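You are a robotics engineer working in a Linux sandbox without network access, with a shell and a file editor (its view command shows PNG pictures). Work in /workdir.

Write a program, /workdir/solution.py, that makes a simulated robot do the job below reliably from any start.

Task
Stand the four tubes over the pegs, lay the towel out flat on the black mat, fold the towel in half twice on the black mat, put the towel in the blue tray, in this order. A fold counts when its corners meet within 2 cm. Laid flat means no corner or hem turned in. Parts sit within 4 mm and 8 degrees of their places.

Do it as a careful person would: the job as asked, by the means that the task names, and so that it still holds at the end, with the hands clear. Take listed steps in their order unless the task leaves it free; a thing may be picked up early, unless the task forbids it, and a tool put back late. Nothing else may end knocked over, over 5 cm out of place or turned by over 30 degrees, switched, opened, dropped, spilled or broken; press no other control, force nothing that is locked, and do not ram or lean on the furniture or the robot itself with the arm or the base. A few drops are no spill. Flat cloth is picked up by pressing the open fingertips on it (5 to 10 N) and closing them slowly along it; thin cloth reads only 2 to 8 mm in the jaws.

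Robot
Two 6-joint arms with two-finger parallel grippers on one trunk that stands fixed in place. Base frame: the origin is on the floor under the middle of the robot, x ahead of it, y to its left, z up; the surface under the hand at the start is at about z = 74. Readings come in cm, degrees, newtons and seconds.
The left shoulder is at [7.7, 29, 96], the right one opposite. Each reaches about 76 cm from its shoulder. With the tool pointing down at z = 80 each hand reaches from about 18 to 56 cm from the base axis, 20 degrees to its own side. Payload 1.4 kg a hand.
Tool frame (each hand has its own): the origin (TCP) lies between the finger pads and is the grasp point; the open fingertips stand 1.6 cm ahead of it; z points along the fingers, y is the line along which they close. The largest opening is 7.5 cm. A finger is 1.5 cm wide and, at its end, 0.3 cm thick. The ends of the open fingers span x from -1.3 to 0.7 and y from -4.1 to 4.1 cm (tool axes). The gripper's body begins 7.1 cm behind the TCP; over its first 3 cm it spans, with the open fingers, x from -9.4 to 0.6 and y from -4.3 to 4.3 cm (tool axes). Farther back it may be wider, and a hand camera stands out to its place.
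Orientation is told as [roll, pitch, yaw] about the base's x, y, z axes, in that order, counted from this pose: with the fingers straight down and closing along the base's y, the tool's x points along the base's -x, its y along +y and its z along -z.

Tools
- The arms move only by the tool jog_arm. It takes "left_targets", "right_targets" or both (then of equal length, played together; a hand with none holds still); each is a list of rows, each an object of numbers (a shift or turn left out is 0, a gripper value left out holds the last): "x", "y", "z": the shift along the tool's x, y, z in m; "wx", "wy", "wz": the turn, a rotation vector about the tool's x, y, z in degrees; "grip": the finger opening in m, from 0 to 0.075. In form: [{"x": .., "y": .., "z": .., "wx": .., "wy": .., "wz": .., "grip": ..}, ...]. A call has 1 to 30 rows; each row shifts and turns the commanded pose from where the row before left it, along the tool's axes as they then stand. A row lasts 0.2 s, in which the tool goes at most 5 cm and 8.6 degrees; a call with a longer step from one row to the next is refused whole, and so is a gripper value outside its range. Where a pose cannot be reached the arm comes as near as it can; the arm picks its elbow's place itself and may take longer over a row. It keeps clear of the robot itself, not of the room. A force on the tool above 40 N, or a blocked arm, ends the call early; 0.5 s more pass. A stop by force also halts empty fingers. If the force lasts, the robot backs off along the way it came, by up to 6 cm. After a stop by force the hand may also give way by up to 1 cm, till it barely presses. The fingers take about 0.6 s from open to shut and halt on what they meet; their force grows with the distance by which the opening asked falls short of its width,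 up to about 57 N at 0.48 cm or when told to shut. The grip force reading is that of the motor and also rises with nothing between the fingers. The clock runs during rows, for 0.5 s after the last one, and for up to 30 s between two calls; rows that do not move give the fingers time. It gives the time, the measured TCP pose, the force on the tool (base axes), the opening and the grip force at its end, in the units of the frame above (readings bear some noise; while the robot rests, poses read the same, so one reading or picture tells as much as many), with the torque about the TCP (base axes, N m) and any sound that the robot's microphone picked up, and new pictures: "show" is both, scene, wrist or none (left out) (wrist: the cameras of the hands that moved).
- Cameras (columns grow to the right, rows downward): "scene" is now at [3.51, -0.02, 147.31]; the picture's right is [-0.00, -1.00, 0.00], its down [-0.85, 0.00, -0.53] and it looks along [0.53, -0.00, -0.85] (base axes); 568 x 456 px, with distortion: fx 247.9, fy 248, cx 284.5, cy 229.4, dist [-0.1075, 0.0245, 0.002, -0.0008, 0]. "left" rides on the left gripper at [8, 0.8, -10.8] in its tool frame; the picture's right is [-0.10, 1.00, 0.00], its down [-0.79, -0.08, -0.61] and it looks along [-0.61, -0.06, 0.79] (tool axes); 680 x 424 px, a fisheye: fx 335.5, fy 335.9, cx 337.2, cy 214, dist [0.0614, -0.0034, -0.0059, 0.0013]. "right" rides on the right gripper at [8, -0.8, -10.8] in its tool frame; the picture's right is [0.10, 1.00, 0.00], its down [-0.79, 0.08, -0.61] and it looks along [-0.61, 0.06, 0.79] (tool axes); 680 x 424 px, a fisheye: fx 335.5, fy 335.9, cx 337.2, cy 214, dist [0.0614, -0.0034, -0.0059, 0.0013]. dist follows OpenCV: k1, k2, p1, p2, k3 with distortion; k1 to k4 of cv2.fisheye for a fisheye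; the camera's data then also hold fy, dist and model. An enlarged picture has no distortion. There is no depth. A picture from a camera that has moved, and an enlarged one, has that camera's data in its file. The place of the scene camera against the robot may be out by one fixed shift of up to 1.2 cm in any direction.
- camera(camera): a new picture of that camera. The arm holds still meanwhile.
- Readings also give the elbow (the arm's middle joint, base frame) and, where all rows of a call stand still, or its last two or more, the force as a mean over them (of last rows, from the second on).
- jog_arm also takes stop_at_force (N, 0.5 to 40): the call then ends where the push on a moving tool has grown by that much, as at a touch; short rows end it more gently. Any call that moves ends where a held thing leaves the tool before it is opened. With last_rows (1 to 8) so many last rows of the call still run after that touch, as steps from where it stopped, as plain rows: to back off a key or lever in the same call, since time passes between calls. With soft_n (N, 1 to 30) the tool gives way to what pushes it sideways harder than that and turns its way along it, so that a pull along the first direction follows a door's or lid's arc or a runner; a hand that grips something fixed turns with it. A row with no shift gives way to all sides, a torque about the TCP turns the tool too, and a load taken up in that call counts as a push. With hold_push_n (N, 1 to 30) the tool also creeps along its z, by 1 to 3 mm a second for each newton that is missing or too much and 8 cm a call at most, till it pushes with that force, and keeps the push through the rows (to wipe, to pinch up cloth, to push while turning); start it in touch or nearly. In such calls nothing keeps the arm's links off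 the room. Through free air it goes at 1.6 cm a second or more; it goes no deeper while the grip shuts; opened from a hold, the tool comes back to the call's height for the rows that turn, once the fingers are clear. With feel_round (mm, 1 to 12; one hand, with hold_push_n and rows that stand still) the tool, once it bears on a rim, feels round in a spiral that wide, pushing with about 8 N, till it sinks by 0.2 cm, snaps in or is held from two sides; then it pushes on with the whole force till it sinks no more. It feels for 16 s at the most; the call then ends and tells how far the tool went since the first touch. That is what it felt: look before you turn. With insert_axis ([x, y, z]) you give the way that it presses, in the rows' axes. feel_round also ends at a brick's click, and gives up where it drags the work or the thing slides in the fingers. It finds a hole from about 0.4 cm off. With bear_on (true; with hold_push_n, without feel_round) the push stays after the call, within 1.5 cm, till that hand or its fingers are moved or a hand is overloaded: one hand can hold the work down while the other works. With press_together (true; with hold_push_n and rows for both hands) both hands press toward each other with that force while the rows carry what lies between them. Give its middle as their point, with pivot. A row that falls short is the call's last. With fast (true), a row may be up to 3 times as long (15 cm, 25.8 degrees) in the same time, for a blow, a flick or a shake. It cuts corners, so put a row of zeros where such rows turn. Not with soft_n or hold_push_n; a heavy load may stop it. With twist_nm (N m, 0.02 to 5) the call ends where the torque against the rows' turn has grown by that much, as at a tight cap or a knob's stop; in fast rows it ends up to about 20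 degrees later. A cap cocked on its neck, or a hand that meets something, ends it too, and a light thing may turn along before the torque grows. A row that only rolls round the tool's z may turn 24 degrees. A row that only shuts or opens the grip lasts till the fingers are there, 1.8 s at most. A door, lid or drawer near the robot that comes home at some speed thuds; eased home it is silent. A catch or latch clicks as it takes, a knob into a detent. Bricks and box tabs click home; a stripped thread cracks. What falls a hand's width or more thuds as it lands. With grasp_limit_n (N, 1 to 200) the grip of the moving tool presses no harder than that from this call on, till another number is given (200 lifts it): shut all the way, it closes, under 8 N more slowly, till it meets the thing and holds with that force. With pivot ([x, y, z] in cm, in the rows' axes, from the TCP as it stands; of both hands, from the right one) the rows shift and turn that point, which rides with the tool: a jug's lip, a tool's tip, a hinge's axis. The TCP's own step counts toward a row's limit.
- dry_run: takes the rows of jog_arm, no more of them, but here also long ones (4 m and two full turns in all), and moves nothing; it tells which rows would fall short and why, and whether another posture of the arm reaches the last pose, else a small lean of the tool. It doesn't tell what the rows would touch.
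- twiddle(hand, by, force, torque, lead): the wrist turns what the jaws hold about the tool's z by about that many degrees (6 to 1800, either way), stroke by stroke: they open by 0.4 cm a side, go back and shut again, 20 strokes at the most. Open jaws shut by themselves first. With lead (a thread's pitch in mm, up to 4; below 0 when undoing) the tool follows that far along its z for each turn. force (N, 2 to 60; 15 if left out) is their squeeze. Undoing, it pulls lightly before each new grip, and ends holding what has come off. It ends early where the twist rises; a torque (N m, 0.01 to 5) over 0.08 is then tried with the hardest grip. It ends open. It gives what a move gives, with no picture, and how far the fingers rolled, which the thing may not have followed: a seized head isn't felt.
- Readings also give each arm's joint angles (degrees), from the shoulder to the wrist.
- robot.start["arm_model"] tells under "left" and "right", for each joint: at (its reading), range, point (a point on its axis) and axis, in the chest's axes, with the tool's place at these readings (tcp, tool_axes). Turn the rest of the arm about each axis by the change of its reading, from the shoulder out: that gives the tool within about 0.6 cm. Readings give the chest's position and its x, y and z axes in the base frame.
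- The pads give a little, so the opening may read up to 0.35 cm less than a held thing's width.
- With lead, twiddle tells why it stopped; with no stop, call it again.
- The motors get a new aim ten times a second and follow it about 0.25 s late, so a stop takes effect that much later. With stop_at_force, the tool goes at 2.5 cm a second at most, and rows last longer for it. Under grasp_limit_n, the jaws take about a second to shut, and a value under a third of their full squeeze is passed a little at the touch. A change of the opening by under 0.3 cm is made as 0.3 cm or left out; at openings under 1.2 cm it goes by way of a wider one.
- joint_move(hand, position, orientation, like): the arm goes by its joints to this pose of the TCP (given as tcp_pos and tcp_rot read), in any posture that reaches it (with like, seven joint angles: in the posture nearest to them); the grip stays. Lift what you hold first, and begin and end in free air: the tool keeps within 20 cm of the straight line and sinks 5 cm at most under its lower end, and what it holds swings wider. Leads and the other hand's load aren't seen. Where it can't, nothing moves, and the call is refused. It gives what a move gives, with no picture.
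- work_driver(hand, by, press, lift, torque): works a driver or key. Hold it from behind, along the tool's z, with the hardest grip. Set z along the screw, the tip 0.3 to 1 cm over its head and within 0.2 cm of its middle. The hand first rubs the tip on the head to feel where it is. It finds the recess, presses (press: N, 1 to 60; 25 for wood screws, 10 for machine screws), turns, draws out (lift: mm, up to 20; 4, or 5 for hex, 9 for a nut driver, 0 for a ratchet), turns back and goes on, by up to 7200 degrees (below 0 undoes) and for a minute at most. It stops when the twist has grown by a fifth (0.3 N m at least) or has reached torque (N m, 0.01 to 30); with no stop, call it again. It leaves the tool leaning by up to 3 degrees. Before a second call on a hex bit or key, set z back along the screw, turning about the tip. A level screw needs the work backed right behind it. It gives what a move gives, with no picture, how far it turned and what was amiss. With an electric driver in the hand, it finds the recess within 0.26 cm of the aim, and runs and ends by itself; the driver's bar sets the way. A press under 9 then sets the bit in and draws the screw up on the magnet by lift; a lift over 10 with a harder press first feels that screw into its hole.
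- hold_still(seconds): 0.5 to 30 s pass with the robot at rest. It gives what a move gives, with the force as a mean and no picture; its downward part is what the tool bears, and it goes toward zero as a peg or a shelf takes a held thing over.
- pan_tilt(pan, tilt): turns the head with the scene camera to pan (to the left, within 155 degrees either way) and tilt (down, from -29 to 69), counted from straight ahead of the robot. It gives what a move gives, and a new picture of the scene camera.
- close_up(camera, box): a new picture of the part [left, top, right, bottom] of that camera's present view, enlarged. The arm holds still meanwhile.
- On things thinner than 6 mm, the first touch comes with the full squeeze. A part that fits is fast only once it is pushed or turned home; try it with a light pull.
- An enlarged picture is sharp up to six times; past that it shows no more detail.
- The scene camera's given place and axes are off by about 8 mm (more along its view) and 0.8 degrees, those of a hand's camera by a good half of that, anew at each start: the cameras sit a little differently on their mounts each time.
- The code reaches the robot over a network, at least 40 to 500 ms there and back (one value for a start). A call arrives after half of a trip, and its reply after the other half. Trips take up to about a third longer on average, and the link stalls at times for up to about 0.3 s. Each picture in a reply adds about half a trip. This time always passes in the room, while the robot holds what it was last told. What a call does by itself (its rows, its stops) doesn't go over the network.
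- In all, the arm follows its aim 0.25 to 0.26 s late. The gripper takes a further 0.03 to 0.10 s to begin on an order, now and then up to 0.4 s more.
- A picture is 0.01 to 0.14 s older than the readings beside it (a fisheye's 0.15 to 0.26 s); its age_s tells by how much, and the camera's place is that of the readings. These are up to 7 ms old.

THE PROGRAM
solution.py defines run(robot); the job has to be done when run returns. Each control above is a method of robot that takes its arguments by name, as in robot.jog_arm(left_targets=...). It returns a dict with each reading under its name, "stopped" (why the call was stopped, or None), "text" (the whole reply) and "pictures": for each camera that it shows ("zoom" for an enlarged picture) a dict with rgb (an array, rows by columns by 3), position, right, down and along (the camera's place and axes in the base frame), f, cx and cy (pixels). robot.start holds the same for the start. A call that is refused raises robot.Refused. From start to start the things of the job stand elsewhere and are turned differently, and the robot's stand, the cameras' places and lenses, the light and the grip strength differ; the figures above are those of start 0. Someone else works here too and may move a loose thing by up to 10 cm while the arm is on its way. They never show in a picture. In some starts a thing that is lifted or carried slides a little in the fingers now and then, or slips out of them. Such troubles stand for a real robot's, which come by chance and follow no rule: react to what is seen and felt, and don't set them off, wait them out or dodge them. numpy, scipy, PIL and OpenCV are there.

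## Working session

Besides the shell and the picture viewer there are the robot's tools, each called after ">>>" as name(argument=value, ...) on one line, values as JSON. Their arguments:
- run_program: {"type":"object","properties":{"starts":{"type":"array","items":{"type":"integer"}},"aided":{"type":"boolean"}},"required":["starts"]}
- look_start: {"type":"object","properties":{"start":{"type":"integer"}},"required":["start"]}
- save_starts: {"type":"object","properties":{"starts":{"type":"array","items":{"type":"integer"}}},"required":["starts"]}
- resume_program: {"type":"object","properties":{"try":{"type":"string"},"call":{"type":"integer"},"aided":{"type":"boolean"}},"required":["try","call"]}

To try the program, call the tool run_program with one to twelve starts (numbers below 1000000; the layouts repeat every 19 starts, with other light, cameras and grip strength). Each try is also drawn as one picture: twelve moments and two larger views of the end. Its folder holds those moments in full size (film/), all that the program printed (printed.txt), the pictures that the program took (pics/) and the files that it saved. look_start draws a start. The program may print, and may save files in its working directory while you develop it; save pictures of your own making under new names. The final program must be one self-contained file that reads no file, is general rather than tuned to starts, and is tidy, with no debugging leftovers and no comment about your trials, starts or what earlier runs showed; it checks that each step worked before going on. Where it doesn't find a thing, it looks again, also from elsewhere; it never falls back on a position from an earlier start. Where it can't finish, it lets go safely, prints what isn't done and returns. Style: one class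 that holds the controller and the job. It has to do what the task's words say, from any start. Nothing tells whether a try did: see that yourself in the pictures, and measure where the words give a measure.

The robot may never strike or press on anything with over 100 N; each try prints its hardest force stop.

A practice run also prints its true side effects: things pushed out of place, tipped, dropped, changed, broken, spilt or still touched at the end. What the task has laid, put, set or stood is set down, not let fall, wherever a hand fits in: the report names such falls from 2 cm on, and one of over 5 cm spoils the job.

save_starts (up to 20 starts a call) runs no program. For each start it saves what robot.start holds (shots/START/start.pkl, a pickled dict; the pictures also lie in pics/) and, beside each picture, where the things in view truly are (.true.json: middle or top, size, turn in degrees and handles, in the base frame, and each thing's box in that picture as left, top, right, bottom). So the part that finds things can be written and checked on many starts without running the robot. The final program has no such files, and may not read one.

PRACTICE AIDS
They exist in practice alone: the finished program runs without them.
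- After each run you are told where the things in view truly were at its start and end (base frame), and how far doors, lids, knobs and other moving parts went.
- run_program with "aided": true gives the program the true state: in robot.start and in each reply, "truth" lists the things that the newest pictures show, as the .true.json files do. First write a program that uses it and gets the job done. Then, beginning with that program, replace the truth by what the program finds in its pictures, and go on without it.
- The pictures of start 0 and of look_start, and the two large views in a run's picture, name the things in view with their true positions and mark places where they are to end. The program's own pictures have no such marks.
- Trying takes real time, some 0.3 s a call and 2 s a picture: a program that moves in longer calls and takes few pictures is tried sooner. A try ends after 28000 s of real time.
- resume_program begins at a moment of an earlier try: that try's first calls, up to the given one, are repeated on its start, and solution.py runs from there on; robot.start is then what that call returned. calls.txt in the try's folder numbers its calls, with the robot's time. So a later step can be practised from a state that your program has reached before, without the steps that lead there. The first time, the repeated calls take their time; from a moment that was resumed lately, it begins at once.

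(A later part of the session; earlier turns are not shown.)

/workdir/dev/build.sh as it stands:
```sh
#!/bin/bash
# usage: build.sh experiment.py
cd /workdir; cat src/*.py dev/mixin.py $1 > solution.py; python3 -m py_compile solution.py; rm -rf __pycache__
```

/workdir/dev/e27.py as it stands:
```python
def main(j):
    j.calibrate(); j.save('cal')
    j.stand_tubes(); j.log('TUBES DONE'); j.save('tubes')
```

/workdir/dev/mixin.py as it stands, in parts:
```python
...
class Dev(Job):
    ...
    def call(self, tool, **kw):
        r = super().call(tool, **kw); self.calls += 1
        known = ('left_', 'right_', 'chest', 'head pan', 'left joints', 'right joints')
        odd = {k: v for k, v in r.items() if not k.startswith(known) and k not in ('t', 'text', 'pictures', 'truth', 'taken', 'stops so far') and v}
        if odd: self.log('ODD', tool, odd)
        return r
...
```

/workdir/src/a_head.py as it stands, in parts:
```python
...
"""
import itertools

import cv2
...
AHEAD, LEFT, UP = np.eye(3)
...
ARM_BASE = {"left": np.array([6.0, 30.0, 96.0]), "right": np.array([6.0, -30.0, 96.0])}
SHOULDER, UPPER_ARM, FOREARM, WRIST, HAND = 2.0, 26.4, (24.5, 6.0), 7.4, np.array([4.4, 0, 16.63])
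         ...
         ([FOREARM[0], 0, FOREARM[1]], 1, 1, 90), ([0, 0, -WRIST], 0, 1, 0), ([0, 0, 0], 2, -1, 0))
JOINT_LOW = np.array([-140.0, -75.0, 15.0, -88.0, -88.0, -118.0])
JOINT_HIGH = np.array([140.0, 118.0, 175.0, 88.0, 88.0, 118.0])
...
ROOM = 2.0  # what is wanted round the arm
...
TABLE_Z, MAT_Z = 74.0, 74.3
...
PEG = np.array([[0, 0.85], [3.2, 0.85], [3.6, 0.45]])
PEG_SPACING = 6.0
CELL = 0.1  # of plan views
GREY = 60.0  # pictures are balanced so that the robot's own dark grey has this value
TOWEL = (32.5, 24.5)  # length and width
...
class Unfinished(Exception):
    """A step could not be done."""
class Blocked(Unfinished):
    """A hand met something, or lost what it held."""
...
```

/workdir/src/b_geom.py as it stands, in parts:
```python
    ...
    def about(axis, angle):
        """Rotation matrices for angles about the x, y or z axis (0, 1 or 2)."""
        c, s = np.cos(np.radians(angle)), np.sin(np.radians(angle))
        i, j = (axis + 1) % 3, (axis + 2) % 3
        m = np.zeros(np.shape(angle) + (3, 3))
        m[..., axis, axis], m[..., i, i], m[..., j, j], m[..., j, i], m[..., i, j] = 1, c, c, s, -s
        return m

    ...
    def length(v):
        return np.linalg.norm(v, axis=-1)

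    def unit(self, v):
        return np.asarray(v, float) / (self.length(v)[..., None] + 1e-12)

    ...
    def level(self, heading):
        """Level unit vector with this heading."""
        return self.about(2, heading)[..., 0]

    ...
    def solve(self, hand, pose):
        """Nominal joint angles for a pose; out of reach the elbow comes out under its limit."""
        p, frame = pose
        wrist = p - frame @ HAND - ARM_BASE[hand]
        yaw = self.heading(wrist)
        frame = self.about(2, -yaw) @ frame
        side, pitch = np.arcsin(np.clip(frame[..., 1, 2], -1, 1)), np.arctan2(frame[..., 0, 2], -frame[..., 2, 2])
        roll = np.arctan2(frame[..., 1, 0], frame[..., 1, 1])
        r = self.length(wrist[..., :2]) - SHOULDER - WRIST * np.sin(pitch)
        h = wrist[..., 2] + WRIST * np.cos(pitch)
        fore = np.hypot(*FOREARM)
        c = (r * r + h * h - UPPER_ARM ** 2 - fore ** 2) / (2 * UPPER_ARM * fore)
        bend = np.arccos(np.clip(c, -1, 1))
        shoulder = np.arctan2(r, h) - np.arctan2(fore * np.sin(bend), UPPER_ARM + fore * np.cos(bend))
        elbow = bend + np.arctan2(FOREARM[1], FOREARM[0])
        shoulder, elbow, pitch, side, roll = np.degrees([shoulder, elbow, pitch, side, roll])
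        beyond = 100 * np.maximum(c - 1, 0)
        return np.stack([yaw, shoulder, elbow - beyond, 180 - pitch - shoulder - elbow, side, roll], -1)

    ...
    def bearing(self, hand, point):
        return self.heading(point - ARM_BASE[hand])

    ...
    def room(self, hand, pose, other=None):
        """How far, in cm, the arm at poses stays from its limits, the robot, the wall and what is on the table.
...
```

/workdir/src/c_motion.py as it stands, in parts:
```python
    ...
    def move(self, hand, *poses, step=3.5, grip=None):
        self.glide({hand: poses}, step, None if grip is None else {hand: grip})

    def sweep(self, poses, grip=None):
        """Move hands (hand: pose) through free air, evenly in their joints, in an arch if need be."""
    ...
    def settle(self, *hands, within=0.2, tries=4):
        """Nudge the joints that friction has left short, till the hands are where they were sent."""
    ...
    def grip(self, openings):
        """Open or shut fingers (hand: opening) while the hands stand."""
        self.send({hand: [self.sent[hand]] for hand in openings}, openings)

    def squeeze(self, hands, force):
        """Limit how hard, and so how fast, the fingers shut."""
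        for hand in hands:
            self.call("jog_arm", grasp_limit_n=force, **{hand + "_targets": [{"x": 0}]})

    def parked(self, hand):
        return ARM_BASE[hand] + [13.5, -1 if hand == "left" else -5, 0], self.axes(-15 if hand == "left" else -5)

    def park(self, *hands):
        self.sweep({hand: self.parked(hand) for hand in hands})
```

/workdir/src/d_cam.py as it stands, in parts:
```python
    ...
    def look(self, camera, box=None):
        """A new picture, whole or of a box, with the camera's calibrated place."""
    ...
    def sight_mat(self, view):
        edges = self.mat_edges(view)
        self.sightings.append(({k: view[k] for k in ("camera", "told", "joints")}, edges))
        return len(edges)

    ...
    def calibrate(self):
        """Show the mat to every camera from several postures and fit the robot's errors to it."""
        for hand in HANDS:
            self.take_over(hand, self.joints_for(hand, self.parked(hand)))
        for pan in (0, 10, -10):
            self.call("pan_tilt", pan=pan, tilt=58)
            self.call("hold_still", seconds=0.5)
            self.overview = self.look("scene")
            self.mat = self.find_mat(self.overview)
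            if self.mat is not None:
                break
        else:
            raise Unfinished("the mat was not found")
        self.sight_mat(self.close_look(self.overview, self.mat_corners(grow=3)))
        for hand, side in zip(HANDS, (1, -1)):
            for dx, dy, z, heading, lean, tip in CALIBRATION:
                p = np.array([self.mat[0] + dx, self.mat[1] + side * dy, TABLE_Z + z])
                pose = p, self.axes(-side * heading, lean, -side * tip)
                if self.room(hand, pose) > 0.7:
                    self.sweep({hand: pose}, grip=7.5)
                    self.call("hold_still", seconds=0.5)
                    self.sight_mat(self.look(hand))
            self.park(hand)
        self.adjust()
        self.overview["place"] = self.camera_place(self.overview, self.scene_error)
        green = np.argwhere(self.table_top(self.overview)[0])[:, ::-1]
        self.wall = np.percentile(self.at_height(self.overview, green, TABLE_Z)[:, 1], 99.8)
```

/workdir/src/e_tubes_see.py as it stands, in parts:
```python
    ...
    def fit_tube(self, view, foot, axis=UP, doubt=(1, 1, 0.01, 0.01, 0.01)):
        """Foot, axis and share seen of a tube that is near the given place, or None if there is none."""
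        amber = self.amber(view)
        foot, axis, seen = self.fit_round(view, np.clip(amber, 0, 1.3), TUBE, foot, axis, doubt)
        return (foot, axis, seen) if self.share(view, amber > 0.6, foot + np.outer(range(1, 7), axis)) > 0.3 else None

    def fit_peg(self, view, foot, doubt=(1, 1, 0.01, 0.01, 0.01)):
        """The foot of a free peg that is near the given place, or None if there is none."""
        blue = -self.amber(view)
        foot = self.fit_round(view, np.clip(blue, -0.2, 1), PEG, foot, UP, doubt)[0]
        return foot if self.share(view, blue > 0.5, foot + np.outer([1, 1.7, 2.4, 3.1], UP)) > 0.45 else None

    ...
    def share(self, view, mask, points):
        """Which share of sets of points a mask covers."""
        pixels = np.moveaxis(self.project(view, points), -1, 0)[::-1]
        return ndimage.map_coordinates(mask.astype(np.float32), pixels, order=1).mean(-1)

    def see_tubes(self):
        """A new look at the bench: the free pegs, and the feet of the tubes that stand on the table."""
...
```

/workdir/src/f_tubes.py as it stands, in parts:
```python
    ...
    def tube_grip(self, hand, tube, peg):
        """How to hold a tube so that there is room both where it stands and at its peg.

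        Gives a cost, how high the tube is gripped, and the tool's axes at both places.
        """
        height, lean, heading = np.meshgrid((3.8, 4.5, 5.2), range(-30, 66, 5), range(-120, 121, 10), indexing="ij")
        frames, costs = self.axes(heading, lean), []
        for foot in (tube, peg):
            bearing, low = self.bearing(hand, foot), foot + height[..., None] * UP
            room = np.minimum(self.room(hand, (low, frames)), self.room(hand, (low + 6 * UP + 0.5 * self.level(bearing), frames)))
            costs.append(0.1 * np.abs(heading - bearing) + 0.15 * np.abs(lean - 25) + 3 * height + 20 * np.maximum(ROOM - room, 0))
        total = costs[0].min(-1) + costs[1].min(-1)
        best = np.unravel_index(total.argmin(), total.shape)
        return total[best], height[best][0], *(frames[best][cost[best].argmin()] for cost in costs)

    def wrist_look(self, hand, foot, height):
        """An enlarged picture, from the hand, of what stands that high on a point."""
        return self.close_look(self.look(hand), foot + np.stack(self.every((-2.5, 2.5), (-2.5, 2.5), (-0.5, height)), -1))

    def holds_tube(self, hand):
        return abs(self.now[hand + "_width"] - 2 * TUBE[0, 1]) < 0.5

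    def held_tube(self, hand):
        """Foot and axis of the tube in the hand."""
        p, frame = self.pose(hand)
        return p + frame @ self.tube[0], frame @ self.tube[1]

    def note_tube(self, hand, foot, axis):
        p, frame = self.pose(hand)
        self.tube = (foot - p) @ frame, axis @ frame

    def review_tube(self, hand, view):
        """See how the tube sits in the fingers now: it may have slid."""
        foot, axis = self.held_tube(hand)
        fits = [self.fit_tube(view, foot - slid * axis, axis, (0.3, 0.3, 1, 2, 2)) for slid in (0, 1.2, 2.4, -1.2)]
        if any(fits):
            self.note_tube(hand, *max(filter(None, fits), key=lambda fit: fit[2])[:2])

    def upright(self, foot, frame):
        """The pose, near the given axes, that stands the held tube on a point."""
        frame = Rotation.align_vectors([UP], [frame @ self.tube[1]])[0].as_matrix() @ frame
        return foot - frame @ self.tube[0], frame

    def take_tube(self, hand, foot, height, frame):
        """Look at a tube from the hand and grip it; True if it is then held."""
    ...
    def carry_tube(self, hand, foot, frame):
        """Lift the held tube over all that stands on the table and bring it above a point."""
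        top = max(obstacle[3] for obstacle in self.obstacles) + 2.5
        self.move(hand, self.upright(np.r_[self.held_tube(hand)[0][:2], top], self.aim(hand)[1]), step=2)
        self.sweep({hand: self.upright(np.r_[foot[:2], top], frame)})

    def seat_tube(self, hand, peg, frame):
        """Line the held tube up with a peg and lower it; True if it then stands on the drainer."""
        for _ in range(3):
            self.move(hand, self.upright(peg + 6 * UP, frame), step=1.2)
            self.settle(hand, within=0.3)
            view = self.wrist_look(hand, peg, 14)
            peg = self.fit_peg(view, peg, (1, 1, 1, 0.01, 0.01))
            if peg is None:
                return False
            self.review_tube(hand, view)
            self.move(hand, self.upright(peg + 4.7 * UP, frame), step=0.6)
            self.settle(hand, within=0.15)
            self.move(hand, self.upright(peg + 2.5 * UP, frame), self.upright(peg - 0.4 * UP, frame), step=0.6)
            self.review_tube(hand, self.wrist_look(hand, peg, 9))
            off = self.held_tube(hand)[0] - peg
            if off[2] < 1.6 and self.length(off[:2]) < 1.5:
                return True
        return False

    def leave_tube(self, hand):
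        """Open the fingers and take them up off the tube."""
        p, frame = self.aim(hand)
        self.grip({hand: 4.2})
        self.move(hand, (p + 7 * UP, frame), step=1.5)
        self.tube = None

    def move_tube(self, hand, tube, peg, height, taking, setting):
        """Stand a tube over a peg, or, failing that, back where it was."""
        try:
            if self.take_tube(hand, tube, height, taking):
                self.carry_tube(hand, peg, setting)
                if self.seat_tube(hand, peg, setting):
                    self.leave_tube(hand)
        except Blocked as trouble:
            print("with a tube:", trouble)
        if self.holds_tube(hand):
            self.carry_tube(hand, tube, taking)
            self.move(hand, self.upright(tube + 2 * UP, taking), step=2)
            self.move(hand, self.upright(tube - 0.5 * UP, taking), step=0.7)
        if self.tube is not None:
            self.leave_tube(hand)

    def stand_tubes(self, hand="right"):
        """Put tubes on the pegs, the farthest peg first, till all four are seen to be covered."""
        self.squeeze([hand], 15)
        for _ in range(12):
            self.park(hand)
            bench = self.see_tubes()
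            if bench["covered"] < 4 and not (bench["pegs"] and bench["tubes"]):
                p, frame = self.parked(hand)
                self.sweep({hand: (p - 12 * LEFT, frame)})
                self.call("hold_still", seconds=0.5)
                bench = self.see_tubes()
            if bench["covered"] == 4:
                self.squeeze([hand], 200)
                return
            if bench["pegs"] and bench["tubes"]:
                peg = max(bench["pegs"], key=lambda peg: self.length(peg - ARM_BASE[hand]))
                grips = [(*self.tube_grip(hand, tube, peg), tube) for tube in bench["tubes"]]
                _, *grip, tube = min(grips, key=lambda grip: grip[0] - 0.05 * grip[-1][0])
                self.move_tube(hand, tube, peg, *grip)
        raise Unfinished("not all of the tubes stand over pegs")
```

```bash
cd /workdir; cp -r src old/src_062; python3 - <<'EOF'
import re
def sub(f,a,b):
    s=open(f).read(); assert s.count(a)==1,(f,a,s.count(a)); open(f,'w').write(s.replace(a,b))
sub('src/a_head.py',"JOINT_LOW = np.array([-140.0, -75.0, 15.0, -88.0, -88.0, -118.0])","JOINT_LOW = np.array([-140.0, -75.0, 29.0, -88.0, -88.0, -118.0])  # a straighter elbow wobbles")
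sub('src/b_geom.py',"""        bend = np.arccos(np.clip(c, -1, 1))
        shoulder = np.arctan2(r, h) - np.arctan2(fore * np.sin(bend), UPPER_ARM + fore * np.cos(bend))
        elbow = bend + np.arctan2(FOREARM[1], FOREARM[0])
        shoulder, elbow, pitch, side, roll = np.degrees([shoulder, elbow, pitch, side, roll])
        beyond = 100 * np.maximum(c - 1, 0)
""","""        crook = np.arctan2(FOREARM[1], FOREARM[0])
        straightest = np.cos(np.radians(JOINT_LOW[2]) - crook)
        bend = np.arccos(np.clip(c, -1, straightest))
        shoulder = np.arctan2(r, h) - np.arctan2(fore * np.sin(bend), UPPER_ARM + fore * np.cos(bend))
        shoulder, elbow, pitch, side, roll = np.degrees([shoulder, bend + crook, pitch, side, roll])
        beyond = 40 * np.maximum(c - straightest, 0)
""")
sub('src/d_cam.py',"""                p = np.array([self.mat[0] + dx, self.mat[1] + side * dy, TABLE_Z + z])
                pose = p, self.axes(-side * heading, lean, -side * tip)
                if self.room(hand, pose) > 0.7:
                    self.sweep({hand: pose}, grip=7.5)
                    self.call("hold_still", seconds=0.5)
                    self.sight_mat(self.look(hand))
""","""                p = np.array([max(self.mat[0] + dx, 24), self.mat[1] + side * dy, TABLE_Z + z])
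                pose = p, self.axes(-side * heading, lean, -side * tip)
                if self.room(hand, pose) > 0.7:
                    with contextlib.suppress(Blocked):
                        self.sweep({hand: pose}, grip=7.5)
                        self.call("hold_still", seconds=0.5)
                        self.sight_mat(self.look(hand))
""")
sub('src/a_head.py',"import itertools\n","import contextlib\nimport itertools\n")
f='src/f_tubes.py'
sub(f,"""        Gives a cost, how high the tube is gripped, and the tool's axes at both places.
""","""        Gives a cost, how high the tube is gripped, and the tool's axes at both places.
""")
sub(f,"range(-30, 66, 5)","range(-30, 61, 5)")
sub(f,'''        """See how the tube sits in the fingers now: it may have slid."""
        foot, axis = self.held_tube(hand)
        fits = [self.fit_tube(view, foot - slid * axis, axis, (0.3, 0.3, 1, 2, 2)) for slid in (0, 1.2, 2.4, -1.2)]
        if any(fits):
            self.note_tube(hand, *max(filter(None, fits), key=lambda fit: fit[2])[:2])
''','''        """See how the tube sits in the fingers now: it may have slid or swung."""
        (p, frame), (foot, axis), fits = self.pose(hand), self.tube, []
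        for slid, swung in ((0, 0), (1.2, 0), (2.4, 0), (-1.2, 0), (0, 13), (0, 26), (0, -13), (0, -26)):
            axes = frame @ self.about(1, swung)
            fit = self.fit_tube(view, p + axes @ (foot - slid * axis), axes @ axis, (0.3, 0.3, 1, 2, 2))
            if fit is not None:
                fits.append((fit[2] - 0.04 * bool(slid) - 0.08 * bool(swung), *fit[:2]))
        if fits:
            self.note_tube(hand, *max(fits, key=lambda fit: fit[0])[1:])
''')
sub(f,'''        top = max(obstacle[3] for obstacle in self.obstacles) + 2.5
        self.move(hand, self.upright(np.r_[self.held_tube(hand)[0][:2], top], self.aim(hand)[1]), step=2)
        self.sweep({hand: self.upright(np.r_[foot[:2], top], frame)})
''','''        top = max(obstacle[3] for obstacle in self.obstacles) + 3.5
        self.move(hand, self.upright(np.r_[self.held_tube(hand)[0][:2], top], self.aim(hand)[1]), step=2)
        self.sweep({hand: self.upright(np.r_[foot[:2], top], frame)})
        self.call("hold_still", seconds=0.5)
        if not self.holds_tube(hand):
            raise Blocked("the tube slipped out of the fingers")
        self.review_tube(hand, self.wrist_look(hand, self.held_tube(hand)[0] - 2 * UP, 9))
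''')
s=open(f).read(); a=s.index('    def seat_tube'); b=s.index('    def leave_tube')
s=s[:a]+'''    def seat_tube(self, hand, peg, frame):
        """Line the held tube up with a peg and lower it; True if the peg is then well inside it."""
        for _ in range(3):
            self.move(hand, self.upright(peg + np.interp(-frame[2, 0], (0.65, 0.85), (6, 4.8)) * UP, frame), step=1.2)
            self.settle(hand, within=0.3)
            view = self.wrist_look(hand, peg, 14)
            peg = self.fit_peg(view, peg, (1, 1, 1, 0.01, 0.01))
            if peg is None:
                return False
            self.review_tube(hand, view)
            aim = peg - PEG_BIAS * self.unit(peg - view["place"][0])
            self.move(hand, self.upright(aim + 4.3 * UP, frame), step=0.6)
            self.settle(hand, within=0.15)
            self.move(hand, self.upright(aim + 2.3 * UP, frame), step=0.5)
            if (self.pose(hand)[0] - self.aim(hand)[0])[2] < 0.9:
                self.move(hand, self.upright(aim - 0.5 * UP, frame), step=0.6)
            self.review_tube(hand, self.wrist_look(hand, peg, 9))
            off = self.held_tube(hand)[0] - peg
            if off[2] < 2.2 and self.length(off[:2]) < 1.2:
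                return True
        return False

'''+s[b:]
a=s.index('    def move_tube')
s=s[:a]+'''    def move_tube(self, hand, tube, peg, height, taking, setting):
        """Stand a tube over a peg, or, failing that, back where it was."""
        try:
            if self.take_tube(hand, tube, height, taking):
                self.carry_tube(hand, peg, setting)
                if self.seat_tube(hand, peg, setting):
                    self.leave_tube(hand)
        except Blocked as trouble:
            print("with a tube:", trouble)
        if self.holds_tube(hand):
            self.carry_tube(hand, tube, taking)
            self.move(hand, self.upright(tube + 2 * UP, taking), step=2)
            self.move(hand, self.upright(tube - 0.5 * UP, taking), step=0.7)
        if self.tube is not None:
            self.leave_tube(hand)

    def draw_drainer(self, hand, peg):
        """Draw the drainer a little toward the arm, by a peg."""
        _, height, frame, _ = self.tube_grip(hand, peg - 2 * UP, peg - 2 * UP)
        p = peg + (height - 2) * UP
        self.sweep({hand: (p + 9 * UP, frame)}, grip=4.2)
        self.move(hand, (p + 4 * UP, frame), (p, frame), step=1.2)
        self.grip({hand: 0})
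        self.move(hand, (p - 3 * self.level(self.bearing(hand, peg)), frame), step=0.5)
        self.leave_tube(hand)

    def stand_tubes(self, hand="right"):
        """Put tubes on the pegs, the farthest peg first, till all four are seen to be covered."""
        self.squeeze([hand], 40)
        drawn = False
        for _ in range(12):
            self.park(hand)
            bench = self.see_tubes()
            if bench["covered"] < 4 and not (bench["pegs"] and bench["tubes"]):
                p, frame = self.parked(hand)
                self.sweep({hand: (p - 12 * LEFT, frame)})
                self.call("hold_still", seconds=0.5)
                bench = self.see_tubes()
            if bench["covered"] == 4:
                self.squeeze([hand], 200)
                return
            if not (bench["pegs"] and bench["tubes"]):
                continue
            pegs = sorted(bench["pegs"], key=lambda peg: self.length(peg - ARM_BASE[hand]))
            if not drawn and self.room(hand, (pegs[-1] + 9 * UP, self.axes(self.bearing(hand, pegs[-1]), 60))) < ROOM:
                self.draw_drainer(hand, pegs[0])
                drawn = True
                continue
            grips = [(*self.tube_grip(hand, tube, pegs[-1]), tube) for tube in bench["tubes"]]
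            _, *grip, tube = min(grips, key=lambda grip: grip[0] - 0.05 * grip[-1][0])
            self.move_tube(hand, tube, pegs[-1], *grip)
        raise Unfinished("not all of the tubes stand over pegs")

'''
open(f,'w').write(s)
sub('src/a_head.py',"PEG_SPACING = 6.0\n","PEG_SPACING = 6.0\nPEG_BIAS = 0.2  # how much farther off than the held tube a peg seems to the hand's camera\n")
sub('src/e_tubes_see.py',"""        return foot if self.share(view, blue > 0.5, foot + np.outer([1, 1.7, 2.4, 3.1], UP)) > 0.45 else None""","""        return foot if self.share(view, blue > 0.5, foot + np.outer([1.3, 2, 2.6, 3.2], UP)) > 0.45 else None""")
EOF
python3 - <<'EOF'
import sys; sys.path.insert(0,'/workdir/dev'); from off import *
j=job()
for x in np.arange(70,79,1.):
    print(x,[(l,round(float(j.room('right',(np.array([x,-30,84.45]),j.axes(0,l)))),1)) for l in (50,55,60)], j.solve('right',(np.array([x,-30,84.45]),j.axes(0,60))))
EOF
dev/build.sh dev/e27.py
```

```text
70.0 [(50, 8.6), (55, 7.4), (60, 6.3)] [  0.    52.82  78.53 -11.35   0.     0.  ]
71.0 [(50, 8.6), (55, 7.4), (60, 6.3)] [ 0.   55.   74.28 -9.28  0.    0.  ]
72.0 [(50, 7.2), (55, 7.4), (60, 6.3)] [ 0.   57.33 69.73 -7.06  0.    0.  ]
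73.0 [(50, 4.7), (55, 7.4), (60, 6.3)] [ 0.   59.83 64.82 -4.65  0.    0.  ]
74.0 [(50, 1.1), (55, 6.7), (60, 6.3)] [ 0.   62.56 59.42 -1.99  0.    0.  ]
75.0 [(50, -0.8), (55, 4.0), (60, 6.3)] [ 0.   65.63 53.33  1.03  0.    0.  ]
76.0 [(50, -1.8), (55, -0.0), (60, 5.7)] [ 0.   69.23 46.17  4.6   0.    0.  ]
77.0 [(50, -2.9), (55, -1.0), (60, 2.7)] [ 0.   73.82 36.96  9.22  0.    0.  ]
78.0 [(50, -4.0), (55, -2.1), (60, -0.4)] [ 0.   77.8  27.77 13.2   0.    0.  ]
```

```bash
cd /workdir; sed -i 's/self.axes(self.bearing(hand, pegs\[-1\]), 60))) < ROOM/self.axes(self.bearing(hand, pegs[-1]), 55))) < ROOM/' src/f_tubes.py; dev/build.sh dev/e27.py
```

```text
(no output)
```

>>> run_program(starts=[97,100,103,106,107,110,111,113,116], aided=true)

```text
start 97: the program ran to its end; ended at 246 s after 199 calls; force stops 0; side effects: none; picture: runs/063_start97/film.png
truly, at the start (base frame, cm): peg drainer middle [73.7, -27.7, 76.5], turned 117.0 degrees; rinsed tube middle [43.6, -26.2, 77.3], turned -38.0 degrees; rinsed tube middle [42.5, -32.7, 77.3], turned 111.0 degrees; rinsed tube middle [42.1, -38.9, 77.3], turned 159.0 degrees; rinsed tube middle [30.5, -29.0, 77.3], turned 176.0 degrees; towel middle [66.2, 34.8, 75.9], its own corners [[62.0, 40.4, 77.2], [60.7, 26.2, 74.5], [74.0, 25.8, 74.5], [73.8, 42.9, 74.8]], 30% lying open; black mat top [48.0, -1.5, 74.3], turned -90.0 degrees; tray top [38.2, 33.1, 74.4], turned -96.0 degrees; blue tray middle [38.2, 33.1, 75.1], turned -96.0 degrees
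truly, at the end (base frame, cm): peg drainer middle [71.9, -27.7, 76.5], turned 120.0 degrees; rinsed tube middle [70.8, -32.0, 78.7], turned -8.0 degrees; rinsed tube middle [73.1, -23.5, 78.7], turned 112.0 degrees; rinsed tube middle [75.9, -28.8, 78.7], turned 167.0 degrees; rinsed tube middle [67.8, -26.7, 78.7], turned 98.0 degrees; towel middle [66.2, 34.8, 75.9], its own corners [[62.0, 40.4, 77.2], [60.7, 26.2, 74.5], [74.0, 25.8, 74.5], [73.8, 42.9, 74.8]], 30% lying open; black mat top [48.0, -1.5, 74.3], turned -90.0 degrees; tray top [38.2, 33.1, 74.4], turned -96.0 degrees; blue tray middle [38.2, 33.1, 75.1], turned -96.0 degrees

start 100: the program ran to its end; ended at 229 s after 178 calls; force stops 0; side effects: none; picture: runs/063_start100/film.png
truly, at the start (base frame, cm): peg drainer middle [61.4, -31.0, 76.5], turned 39.0 degrees; rinsed tube middle [26.8, -35.4, 77.3], turned -153.0 degrees; rinsed tube middle [48.8, -40.6, 77.3], turned -3.0 degrees; rinsed tube middle [33.9, -38.5, 77.3], turned -41.0 degrees; rinsed tube middle [30.0, -28.8, 77.3], turned 94.0 degrees; towel middle [50.3, 35.4, 75.9], its own corners [[46.2, 41.1, 77.2], [44.5, 27.0, 74.5], [57.9, 26.2, 74.5], [58.1, 43.3, 74.8]], 31% lying open; black mat top [38.0, -1.5, 74.3], turned -90.0 degrees; tray top [30.3, 32.6, 74.4], turned -93.0 degrees; blue tray middle [30.3, 32.6, 75.1], turned -93.0 degrees; low tub middle [50.7, 35.3, 76.0], turned -92.0 degrees
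truly, at the end (base frame, cm): peg drainer middle [61.4, -31.0, 76.5], turned 39.0 degrees; rinsed tube middle [57.3, -30.5, 78.7], turned -75.0 degrees; rinsed tube middle [65.7, -31.5, 78.7], turned 38.0 degrees; rinsed tube middle [62.0, -26.8, 78.7], turned -20.0 degrees; rinsed tube middle [61.1, -35.2, 78.7], turned 45.0 degrees; towel middle [50.3, 35.4, 75.9], its own corners [[46.2, 41.1, 77.2], [44.5, 27.0, 74.5], [57.9, 26.2, 74.5], [58.1, 43.3, 74.8]], 31% lying open; black mat top [38.0, -1.5, 74.3], turned -90.0 degrees; tray top [30.3, 32.6, 74.4], turned -93.0 degrees; blue tray middle [30.3, 32.6, 75.1], turned -93.0 degrees; low tub middle [50.7, 35.3, 76.0], turned -92.0 degrees

start 103: the program ran to its end; ended at 526 s after 422 calls; force stops 0; side effects: none; picture: runs/063_start103/film.png
truly, at the start (base frame, cm): peg drainer middle [56.8, -33.1, 76.5], turned -3.0 degrees; rinsed tube middle [21.6, -37.2, 77.3], turned 68.0 degrees; rinsed tube middle [35.2, -32.7, 77.3], turned -135.0 degrees; rinsed tube middle [22.6, -29.1, 77.3], turned -106.0 degrees; rinsed tube middle [28.1, -28.7, 77.3], turned -147.0 degrees; towel middle [57.5, 33.2, 75.9], its own corners [[52.4, 38.0, 77.2], [53.5, 23.8, 74.5], [66.7, 25.6, 74.5], [63.7, 42.4, 74.8]], 30% lying open; black mat top [38.0, -1.5, 74.3], turned -90.0 degrees; tray top [28.6, 34.4, 74.4], turned -86.0 degrees; blue tray middle [28.6, 34.4, 75.1], turned -86.0 degrees; low tub middle [58.0, 33.1, 76.0], turned -81.0 degrees
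truly, at the end (base frame, cm): peg drainer middle [56.8, -33.1, 76.5], turned -3.0 degrees; rinsed tube middle [21.6, -37.2, 77.3], turned 68.0 degrees; rinsed tube middle [59.7, -36.4, 78.7], turned -136.0 degrees; rinsed tube middle [21.7, -31.3, 77.3], turned -102.0 degrees; rinsed tube middle [60.1, -30.1, 78.7], turned -71.0 degrees; towel middle [57.5, 33.2, 75.9], its own corners [[52.4, 38.0, 77.2], [53.5, 23.8, 74.5], [66.7, 25.6, 74.5], [63.7, 42.4, 74.8]], 30% lying open; black mat top [38.0, -1.5, 74.3], turned -90.0 degrees; tray top [28.6, 34.4, 74.4], turned -86.0 degrees; blue tray middle [28.6, 34.4, 75.1], turned -86.0 degrees; low tub middle [58.0, 33.1, 76.0], turned -81.0 degrees
CRASH Unfinished('not all of the tubes stand over pegs')

start 106: the program ran to its end; ended at 186 s after 131 calls; force stops 0; side effects: none; picture: runs/063_start106/film.png
truly, at the start (base frame, cm): peg drainer middle [44.4, -34.3, 76.5], turned -172.0 degrees; rinsed tube middle [33.6, -28.2, 77.3], turned -97.0 degrees; rinsed tube middle [27.6, -39.0, 77.3], turned -36.0 degrees; rinsed tube middle [33.7, -36.3, 77.3], turned -105.0 degrees; rinsed tube middle [26.9, -31.0, 77.3], turned -162.0 degrees; towel middle [49.2, 32.5, 75.9], its own corners [[45.1, 38.2, 77.2], [43.3, 24.1, 74.5], [56.6, 23.2, 74.5], [57.0, 40.3, 74.8]], 30% lying open; black mat top [38.0, -1.5, 74.3], turned -90.0 degrees; tray top [28.0, 34.3, 74.4], turned -87.0 degrees; blue tray middle [28.0, 34.3, 75.1], turned -87.0 degrees; low tub middle [49.6, 32.3, 76.0], turned -93.0 degrees
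truly, at the end (base frame, cm): peg drainer middle [41.7, -34.3, 76.5], turned -171.0 degrees; rinsed tube middle [33.6, -28.2, 77.3], turned -97.0 degrees; rinsed tube middle [27.6, -39.0, 77.3], turned -36.0 degrees; rinsed tube middle [33.7, -36.3, 77.3], turned -105.0 degrees; rinsed tube middle [26.9, -31.0, 77.3], turned -162.0 degrees; towel middle [49.2, 32.5, 75.9], its own corners [[45.1, 38.2, 77.2], [43.3, 24.1, 74.5], [56.6, 23.2, 74.5], [57.0, 40.3, 74.8]], 30% lying open; black mat top [38.0, -1.5, 74.3], turned -90.0 degrees; tray top [28.0, 34.3, 74.4], turned -87.0 degrees; blue tray middle [28.0, 34.3, 75.1], turned -87.0 degrees; low tub middle [49.6, 32.3, 76.0], turned -93.0 degrees
CRASH Unfinished('not all of the tubes stand over pegs')

start 107: the program ran to its end; ended at 259 s after 195 calls; force stops 0; side effects: none; picture: runs/063_start107/film.png
truly, at the start (base frame, cm): peg drainer middle [65.3, -37.4, 76.5], turned -105.0 degrees; rinsed tube middle [54.5, -36.4, 77.3], turned 60.0 degrees; rinsed tube middle [27.7, -33.0, 77.3], turned -28.0 degrees; rinsed tube middle [30.6, -39.2, 77.3], turned 121.0 degrees; rinsed tube middle [48.9, -31.4, 77.3], turned -161.0 degrees; towel middle [62.8, 27.0, 75.9], its own corners [[58.6, 32.5, 77.2], [57.3, 18.3, 74.5], [70.7, 18.0, 74.5], [70.4, 35.1, 74.8]], 31% lying open; black mat top [43.0, -6.5, 74.3], turned -90.0 degrees; tray top [32.9, 27.4, 74.4], turned -91.0 degrees; blue tray middle [32.9, 27.4, 75.1], turned -91.0 degrees
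truly, at the end (base frame, cm): peg drainer middle [63.9, -37.4, 76.5], turned -105.0 degrees; rinsed tube middle [66.2, -41.1, 78.7], turned 81.0 degrees; rinsed tube middle [60.4, -39.4, 78.7], turned 33.0 degrees; rinsed tube middle [61.9, -33.6, 78.7], turned 171.0 degrees; rinsed tube middle [67.6, -35.2, 78.7], turned 178.0 degrees; towel middle [62.8, 27.0, 75.9], its own corners [[58.6, 32.5, 77.2], [57.3, 18.3, 74.5], [70.7, 18.0, 74.5], [70.4, 35.1, 74.8]], 31% lying open; black mat top [43.0, -6.5, 74.3], turned -90.0 degrees; tray top [32.9, 27.4, 74.4], turned -91.0 degrees; blue tray middle [32.9, 27.4, 75.1], turned -91.0 degrees

start 110: the program ran to its end; ended at 225 s after 183 calls; force stops 0; side effects: none; picture: runs/063_start110/film.png
truly, at the start (base frame, cm): peg drainer middle [69.0, -32.3, 76.5], turned -27.0 degrees; rinsed tube middle [40.6, -32.8, 77.3], turned 28.0 degrees; rinsed tube middle [29.9, -23.9, 77.3], turned 165.0 degrees; rinsed tube middle [50.2, -39.1, 77.3], turned -73.0 degrees; rinsed tube middle [53.4, -32.7, 77.3], turned 84.0 degrees; towel middle [56.0, 36.4, 75.9], its own corners [[51.8, 42.0, 77.2], [50.5, 27.8, 74.5], [63.9, 27.4, 74.5], [63.6, 44.5, 74.8]], 30% lying open; black mat top [48.0, -1.5, 74.3], turned -90.0 degrees; tray top [36.6, 32.6, 74.4], turned -90.0 degrees; blue tray middle [36.6, 32.6, 75.1], turned -90.0 degrees
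truly, at the end (base frame, cm): peg drainer middle [67.2, -32.3, 76.5], turned -26.0 degrees; rinsed tube middle [71.2, -31.0, 78.7], turned 40.0 degrees; rinsed tube middle [63.0, -33.7, 78.7], turned 75.0 degrees; rinsed tube middle [68.5, -36.5, 78.7], turned -53.0 degrees; rinsed tube middle [66.0, -28.4, 78.7], turned 73.0 degrees; towel middle [56.0, 36.4, 75.9], its own corners [[51.8, 42.0, 77.2], [50.5, 27.8, 74.5], [63.9, 27.4, 74.5], [63.6, 44.5, 74.8]], 30% lying open; black mat top [48.0, -1.5, 74.3], turned -90.0 degrees; tray top [36.6, 32.6, 74.4], turned -90.0 degrees; blue tray middle [36.6, 32.6, 75.1], turned -90.0 degrees; low tub middle [56.4, 36.3, 76.0], turned -90.0 degrees

start 111: the program ran to its end; ended at 517 s after 443 calls; force stops 0; side effects: none; picture: runs/063_start111/film.png
truly, at the start (base frame, cm): peg drainer middle [50.9, -25.7, 76.5], turned 89.0 degrees; rinsed tube middle [31.3, -28.6, 77.3], turned -176.0 degrees; rinsed tube middle [24.1, -24.3, 77.3], turned -8.0 degrees; rinsed tube middle [31.9, -22.6, 77.3], turned 89.0 degrees; rinsed tube middle [40.3, -33.5, 77.3], turned -150.0 degrees; towel middle [51.8, 36.5, 75.9], its own corners [[47.5, 42.1, 77.2], [46.2, 27.9, 74.5], [59.6, 27.6, 74.5], [59.3, 44.6, 74.8]], 30% lying open; black mat top [38.0, 3.5, 74.3], turned -90.0 degrees; tray top [28.0, 38.1, 74.4], turned -83.0 degrees; blue tray middle [28.0, 38.1, 75.1], turned -83.0 degrees; low tub middle [52.2, 36.4, 76.0], turned -90.0 degrees
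truly, at the end (base frame, cm): peg drainer middle [50.9, -25.7, 76.5], turned 89.0 degrees; rinsed tube middle [48.0, -22.8, 78.7], turned 144.0 degrees; rinsed tube middle [22.6, -27.3, 77.3], turned -1.0 degrees; rinsed tube middle [54.0, -28.8, 78.7], turned 89.0 degrees; rinsed tube middle [54.1, -22.8, 78.7], turned -140.0 degrees; towel middle [51.8, 36.5, 75.9], its own corners [[47.5, 42.1, 77.2], [46.2, 27.9, 74.5], [59.6, 27.6, 74.5], [59.3, 44.6, 74.8]], 30% lying open; black mat top [38.0, 3.5, 74.3], turned -90.0 degrees; tray top [28.0, 38.1, 74.4], turned -83.0 degrees; blue tray middle [28.0, 38.1, 75.1], turned -83.0 degrees; low tub middle [52.2, 36.4, 76.0], turned -90.0 degrees
CRASH Unfinished('not all of the tubes stand over pegs')

start 113: the program ran to its end; ended at 283 s after 190 calls; force stops 0; side effects: none; picture: runs/063_start113/film.png
truly, at the start (base frame, cm): peg drainer middle [53.9, -27.7, 76.5], turned 34.0 degrees; rinsed tube middle [31.3, -23.7, 77.3], turned -152.0 degrees; rinsed tube middle [32.9, -32.2, 77.3], turned 153.0 degrees; rinsed tube middle [26.1, -24.4, 77.3], turned -16.0 degrees; rinsed tube middle [38.4, -25.4, 77.3], turned -179.0 degrees; towel middle [51.0, 38.1, 75.9], its own corners [[45.5, 42.5, 77.2], [47.6, 28.4, 74.5], [60.7, 31.1, 74.5], [56.4, 47.7, 74.8]], 31% lying open; black mat top [38.0, 3.5, 74.3], turned -90.0 degrees; tray top [29.7, 39.5, 74.4], turned -89.0 degrees; blue tray middle [29.7, 39.5, 75.1], turned -89.0 degrees; low tub middle [51.4, 38.0, 76.0], turned -77.0 degrees
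truly, at the end (base frame, cm): peg drainer middle [53.9, -27.7, 76.5], turned 34.0 degrees; rinsed tube middle [53.1, -32.0, 78.7], turned -151.0 degrees; rinsed tube middle [54.8, -23.5, 78.7], turned 82.0 degrees; rinsed tube middle [49.9, -26.9, 78.7], turned -117.0 degrees; rinsed tube middle [58.1, -28.6, 78.7], turned 166.0 degrees; towel middle [51.0, 38.1, 75.9], its own corners [[45.5, 42.5, 77.2], [47.6, 28.4, 74.5], [60.7, 31.1, 74.5], [56.4, 47.7, 74.8]], 31% lying open; black mat top [38.0, 3.5, 74.3], turned -90.0 degrees; tray top [29.7, 39.5, 74.4], turned -89.0 degrees; blue tray middle [29.7, 39.5, 75.1], turned -89.0 degrees; low tub middle [51.4, 38.0, 76.0], turned -77.0 degrees

start 116: the program ran to its end; ended at 265 s after 212 calls; force stops 0; side effects: none; picture: runs/063_start116/film.png
truly, at the start (base frame, cm): peg drainer middle [73.7, -27.7, 76.5], turned 117.0 degrees; rinsed tube middle [43.6, -26.2, 77.3], turned -38.0 degrees; rinsed tube middle [42.5, -32.7, 77.3], turned 111.0 degrees; rinsed tube middle [42.1, -38.9, 77.3], turned 159.0 degrees; rinsed tube middle [30.5, -29.0, 77.3], turned 176.0 degrees; towel middle [66.2, 34.8, 75.9], its own corners [[62.0, 40.4, 77.2], [60.7, 26.2, 74.5], [74.0, 25.8, 74.5], [73.8, 42.9, 74.8]], 30% lying open; black mat top [48.0, -1.5, 74.3], turned -90.0 degrees; tray top [38.2, 33.1, 74.4], turned -96.0 degrees; blue tray middle [38.2, 33.1, 75.1], turned -96.0 degrees
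truly, at the end (base frame, cm): peg drainer middle [71.6, -27.8, 76.5], turned 117.0 degrees; rinsed tube middle [72.7, -23.8, 78.7], turned -9.0 degrees; rinsed tube middle [70.2, -31.9, 78.7], turned 105.0 degrees; rinsed tube middle [75.8, -29.1, 78.7], turned 168.0 degrees; rinsed tube middle [67.7, -26.5, 78.7], turned 115.0 degrees; towel middle [66.2, 34.8, 75.9], its own corners [[62.0, 40.4, 77.2], [60.7, 26.2, 74.5], [74.0, 25.8, 74.5], [73.8, 42.9, 74.8]], 30% lying open; black mat top [48.0, -1.5, 74.3], turned -90.0 degrees; tray top [38.2, 33.1, 74.4], turned -96.0 degrees; blue tray middle [38.2, 33.1, 75.1], turned -96.0 degrees
```

```bash
cd /workdir; python3 dev/t25.py 063 | cut -c1-150; grep -h -E "ODD|CRASH" runs/063_*/log.txt | cut -c1-200; cat runs/063_*/printed.txt
```

```text
start100 74 lean 35 miss [ 0.1   0.01 -0.18] tilt 1 slide [-0.04  0.01 -0.05] pegz 0.26 then [0.09 0.06 0.41]
start100 107 lean 30 miss [ 0.13 -0.09 -0.14] tilt 0 slide [-0.01  0.   -0.01] pegz 0.34 then [0.02 0.2  0.35]
start100 137 lean 25 miss [ 0.18  0.05 -0.19] tilt 1 slide [ 0.    0.11 -0.04] pegz 0.25 then [0.06 0.03 0.44]
start100 168 lean 25 miss [ 0.13  0.01 -0.16] tilt 1 slide [0.09 0.08 0.02] pegz 0.21 then [ 0.01 -0.11  0.35]
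start103 78 lean 20 miss [ 0.23 -0.1  -0.15] tilt 1 slide [-0.01  0.08 -0.02] pegz 0.52 then [-0.08 -0.08  0.24]
start103 204 lean 20 miss [ 0.26 -0.02 -0.26] tilt 0 slide [ 0.02 -0.08  0.06] pegz 0.4 then [0.01 0.17 0.28]
start107 84 lean 40 miss [ 0.05  0.03 -0.08] tilt 0 slide [0.05 0.05 0.05] pegz 0.03 then [ 0.07 -0.02  0.33]
start107 113 lean 45 miss [ 0.08 -0.01 -0.08] tilt 1 slide [ 0.01 -0.07  0.  ] pegz 0.04 then [ 0.17 -0.13  0.48]
start107 145 lean 25 miss [ 0.2   0.02 -0.22] tilt 1 slide [-0.11 -0.05 -0.02] pegz 0.08 then [0.03 0.33 0.35]
start107 181 lean 25 miss [ 0.14 -0.05 -0.16] tilt 1 slide [ 0.04 -0.03  0.04] pegz 0.02 then [0.03 0.04 0.4 ]
start110 69 lean 50 miss [ 0.18 -0.04  0.2 ] tilt 0 slide [ 0.02  0.04 -0.04] pegz 0.29 then [-0.05 -0.02  0.57]
start110 104 lean 40 miss [-0.05 -0.01  0.04] tilt 0 slide [-0.01 -0.02  0.02] pegz 0.21 then [-0.03 -0.11  0.41]
start110 137 lean 35 miss [ 0.18 -0.02 -0.21] tilt 1 slide [ 0.04  0.07 -0.04] pegz -0.03 then [0.07 0.26 0.44]
start110 170 lean 35 miss [-0.06  0.03  0.02] tilt 1 slide [-0.01  0.06  0.08] pegz 0.0 then [-0.    0.04  0.49]
start111 78 lean 25 miss [ 0.13 -0.07 -0.11] tilt 0 slide [ 0.   -0.01 -0.02] pegz 0.13 then [0.14 0.1  0.31]
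start111 107 lean 25 miss [-0.04  0.13 -0.13] tilt 1 slide [ 0.07  0.11 -0.02] pegz 0.2 then [ 0.15 -0.19  0.36]
start111 140 lean 25 miss [ 0.14  0.05 -0.12] tilt 0 slide [-0.07  0.02 -0.03] pegz 0.22 then [ 0.05 -0.07  0.33]
start113 79 lean 20 miss [ 0.09 -0.04 -0.17] tilt 1 slide [ 0.05 -0.04 -0.01] pegz 0.2 then [-0.03 -0.13  0.26]
start113 109 lean 25 miss [ 0.06 -0.08 -0.2 ] tilt 0 slide [ 0.05 -0.09  0.08] pegz 0.04 then [0.05 0.03 0.35]
start113 141 lean 10 miss [ 0.01 -0.01 -0.17] tilt 1 slide [-0.06 -0.05 -0.  ] pegz 0.18 then [ 0.15 -0.14  0.4 ]
start113 176 lean 25 miss [ 0.25 -0.06 -0.25] tilt 1 slide [ 0.14 -0.01 -0.03] pegz 0.07 then [0.1  0.28 0.4 ]
start116 89 lean 60 miss [ 0.14  0.05 -0.03] tilt 0 slide [-0.17  0.   -0.02] pegz 0.09 then [-0.02  0.01  0.49]
start116 122 lean 55 miss [ 0.13  0.05 -0.04] tilt 0 slide [-0.43 -0.01 -0.13] pegz 0.08 then [0.51 0.2  0.83]
start116 150 lean 50 miss [ 0.18 -0.04 -0.03] tilt 0 slide [-0.04  0.07 -0.02] pegz 0.04 then [ 0.63 -0.08  3.25]
start116 163 lean 50 miss [ 0.3   0.01 -0.02] tilt 2 slide [ 0.08  0.09 -0.13] pegz 0.21 then [ 0.95 -0.21  3.22]
start116 172 lean 50 miss [ 0.   -0.02 -0.08] tilt 7 slide [-0.22 -0.02 -0.15] pegz 0.22 then [ 0.27 -0.05  0.69]
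start116 201 lean 45 miss [ 0.05 -0.11 -0.16] tilt 1 slide [0.03 0.   0.  ] pegz 0.01 then [ 0.16 -0.14  0.44]
start97 89 lean 60 miss [ 0.12 -0.06 -0.03] tilt 1 slide [-0.34  0.06 -0.13] pegz 0.04 then [0.15 0.04 0.78]
start97 123 lean 55 miss [ 0.09 -0.04 -0.12] tilt 1 slide [ 0.11  0.06 -0.01] pegz 0.18 then [-0.07  0.07  0.24]
start97 154 lean 50 miss [ 0.11 -0.04 -0.08] tilt 1 slide [-0.08  0.09 -0.  ] pegz 0.09 then [-0.04  0.01  0.38]
start97 185 lean 45 miss [ 0.16  0.02 -0.19] tilt 1 slide [ 0.02  0.07 -0.01] pegz -0.04 then [-0.08  0.05  0.43]
[422 t=525.5 rt=581] CRASH Traceback (most recent call last):
[131 t=185.1 rt=158] CRASH Traceback (most recent call last):
[443 t=517.3 rt=579] CRASH Traceback (most recent call last):
CRASH Unfinished('not all of the tubes stand over pegs')
CRASH Unfinished('not all of the tubes stand over pegs')
CRASH Unfinished('not all of the tubes stand over pegs')
```

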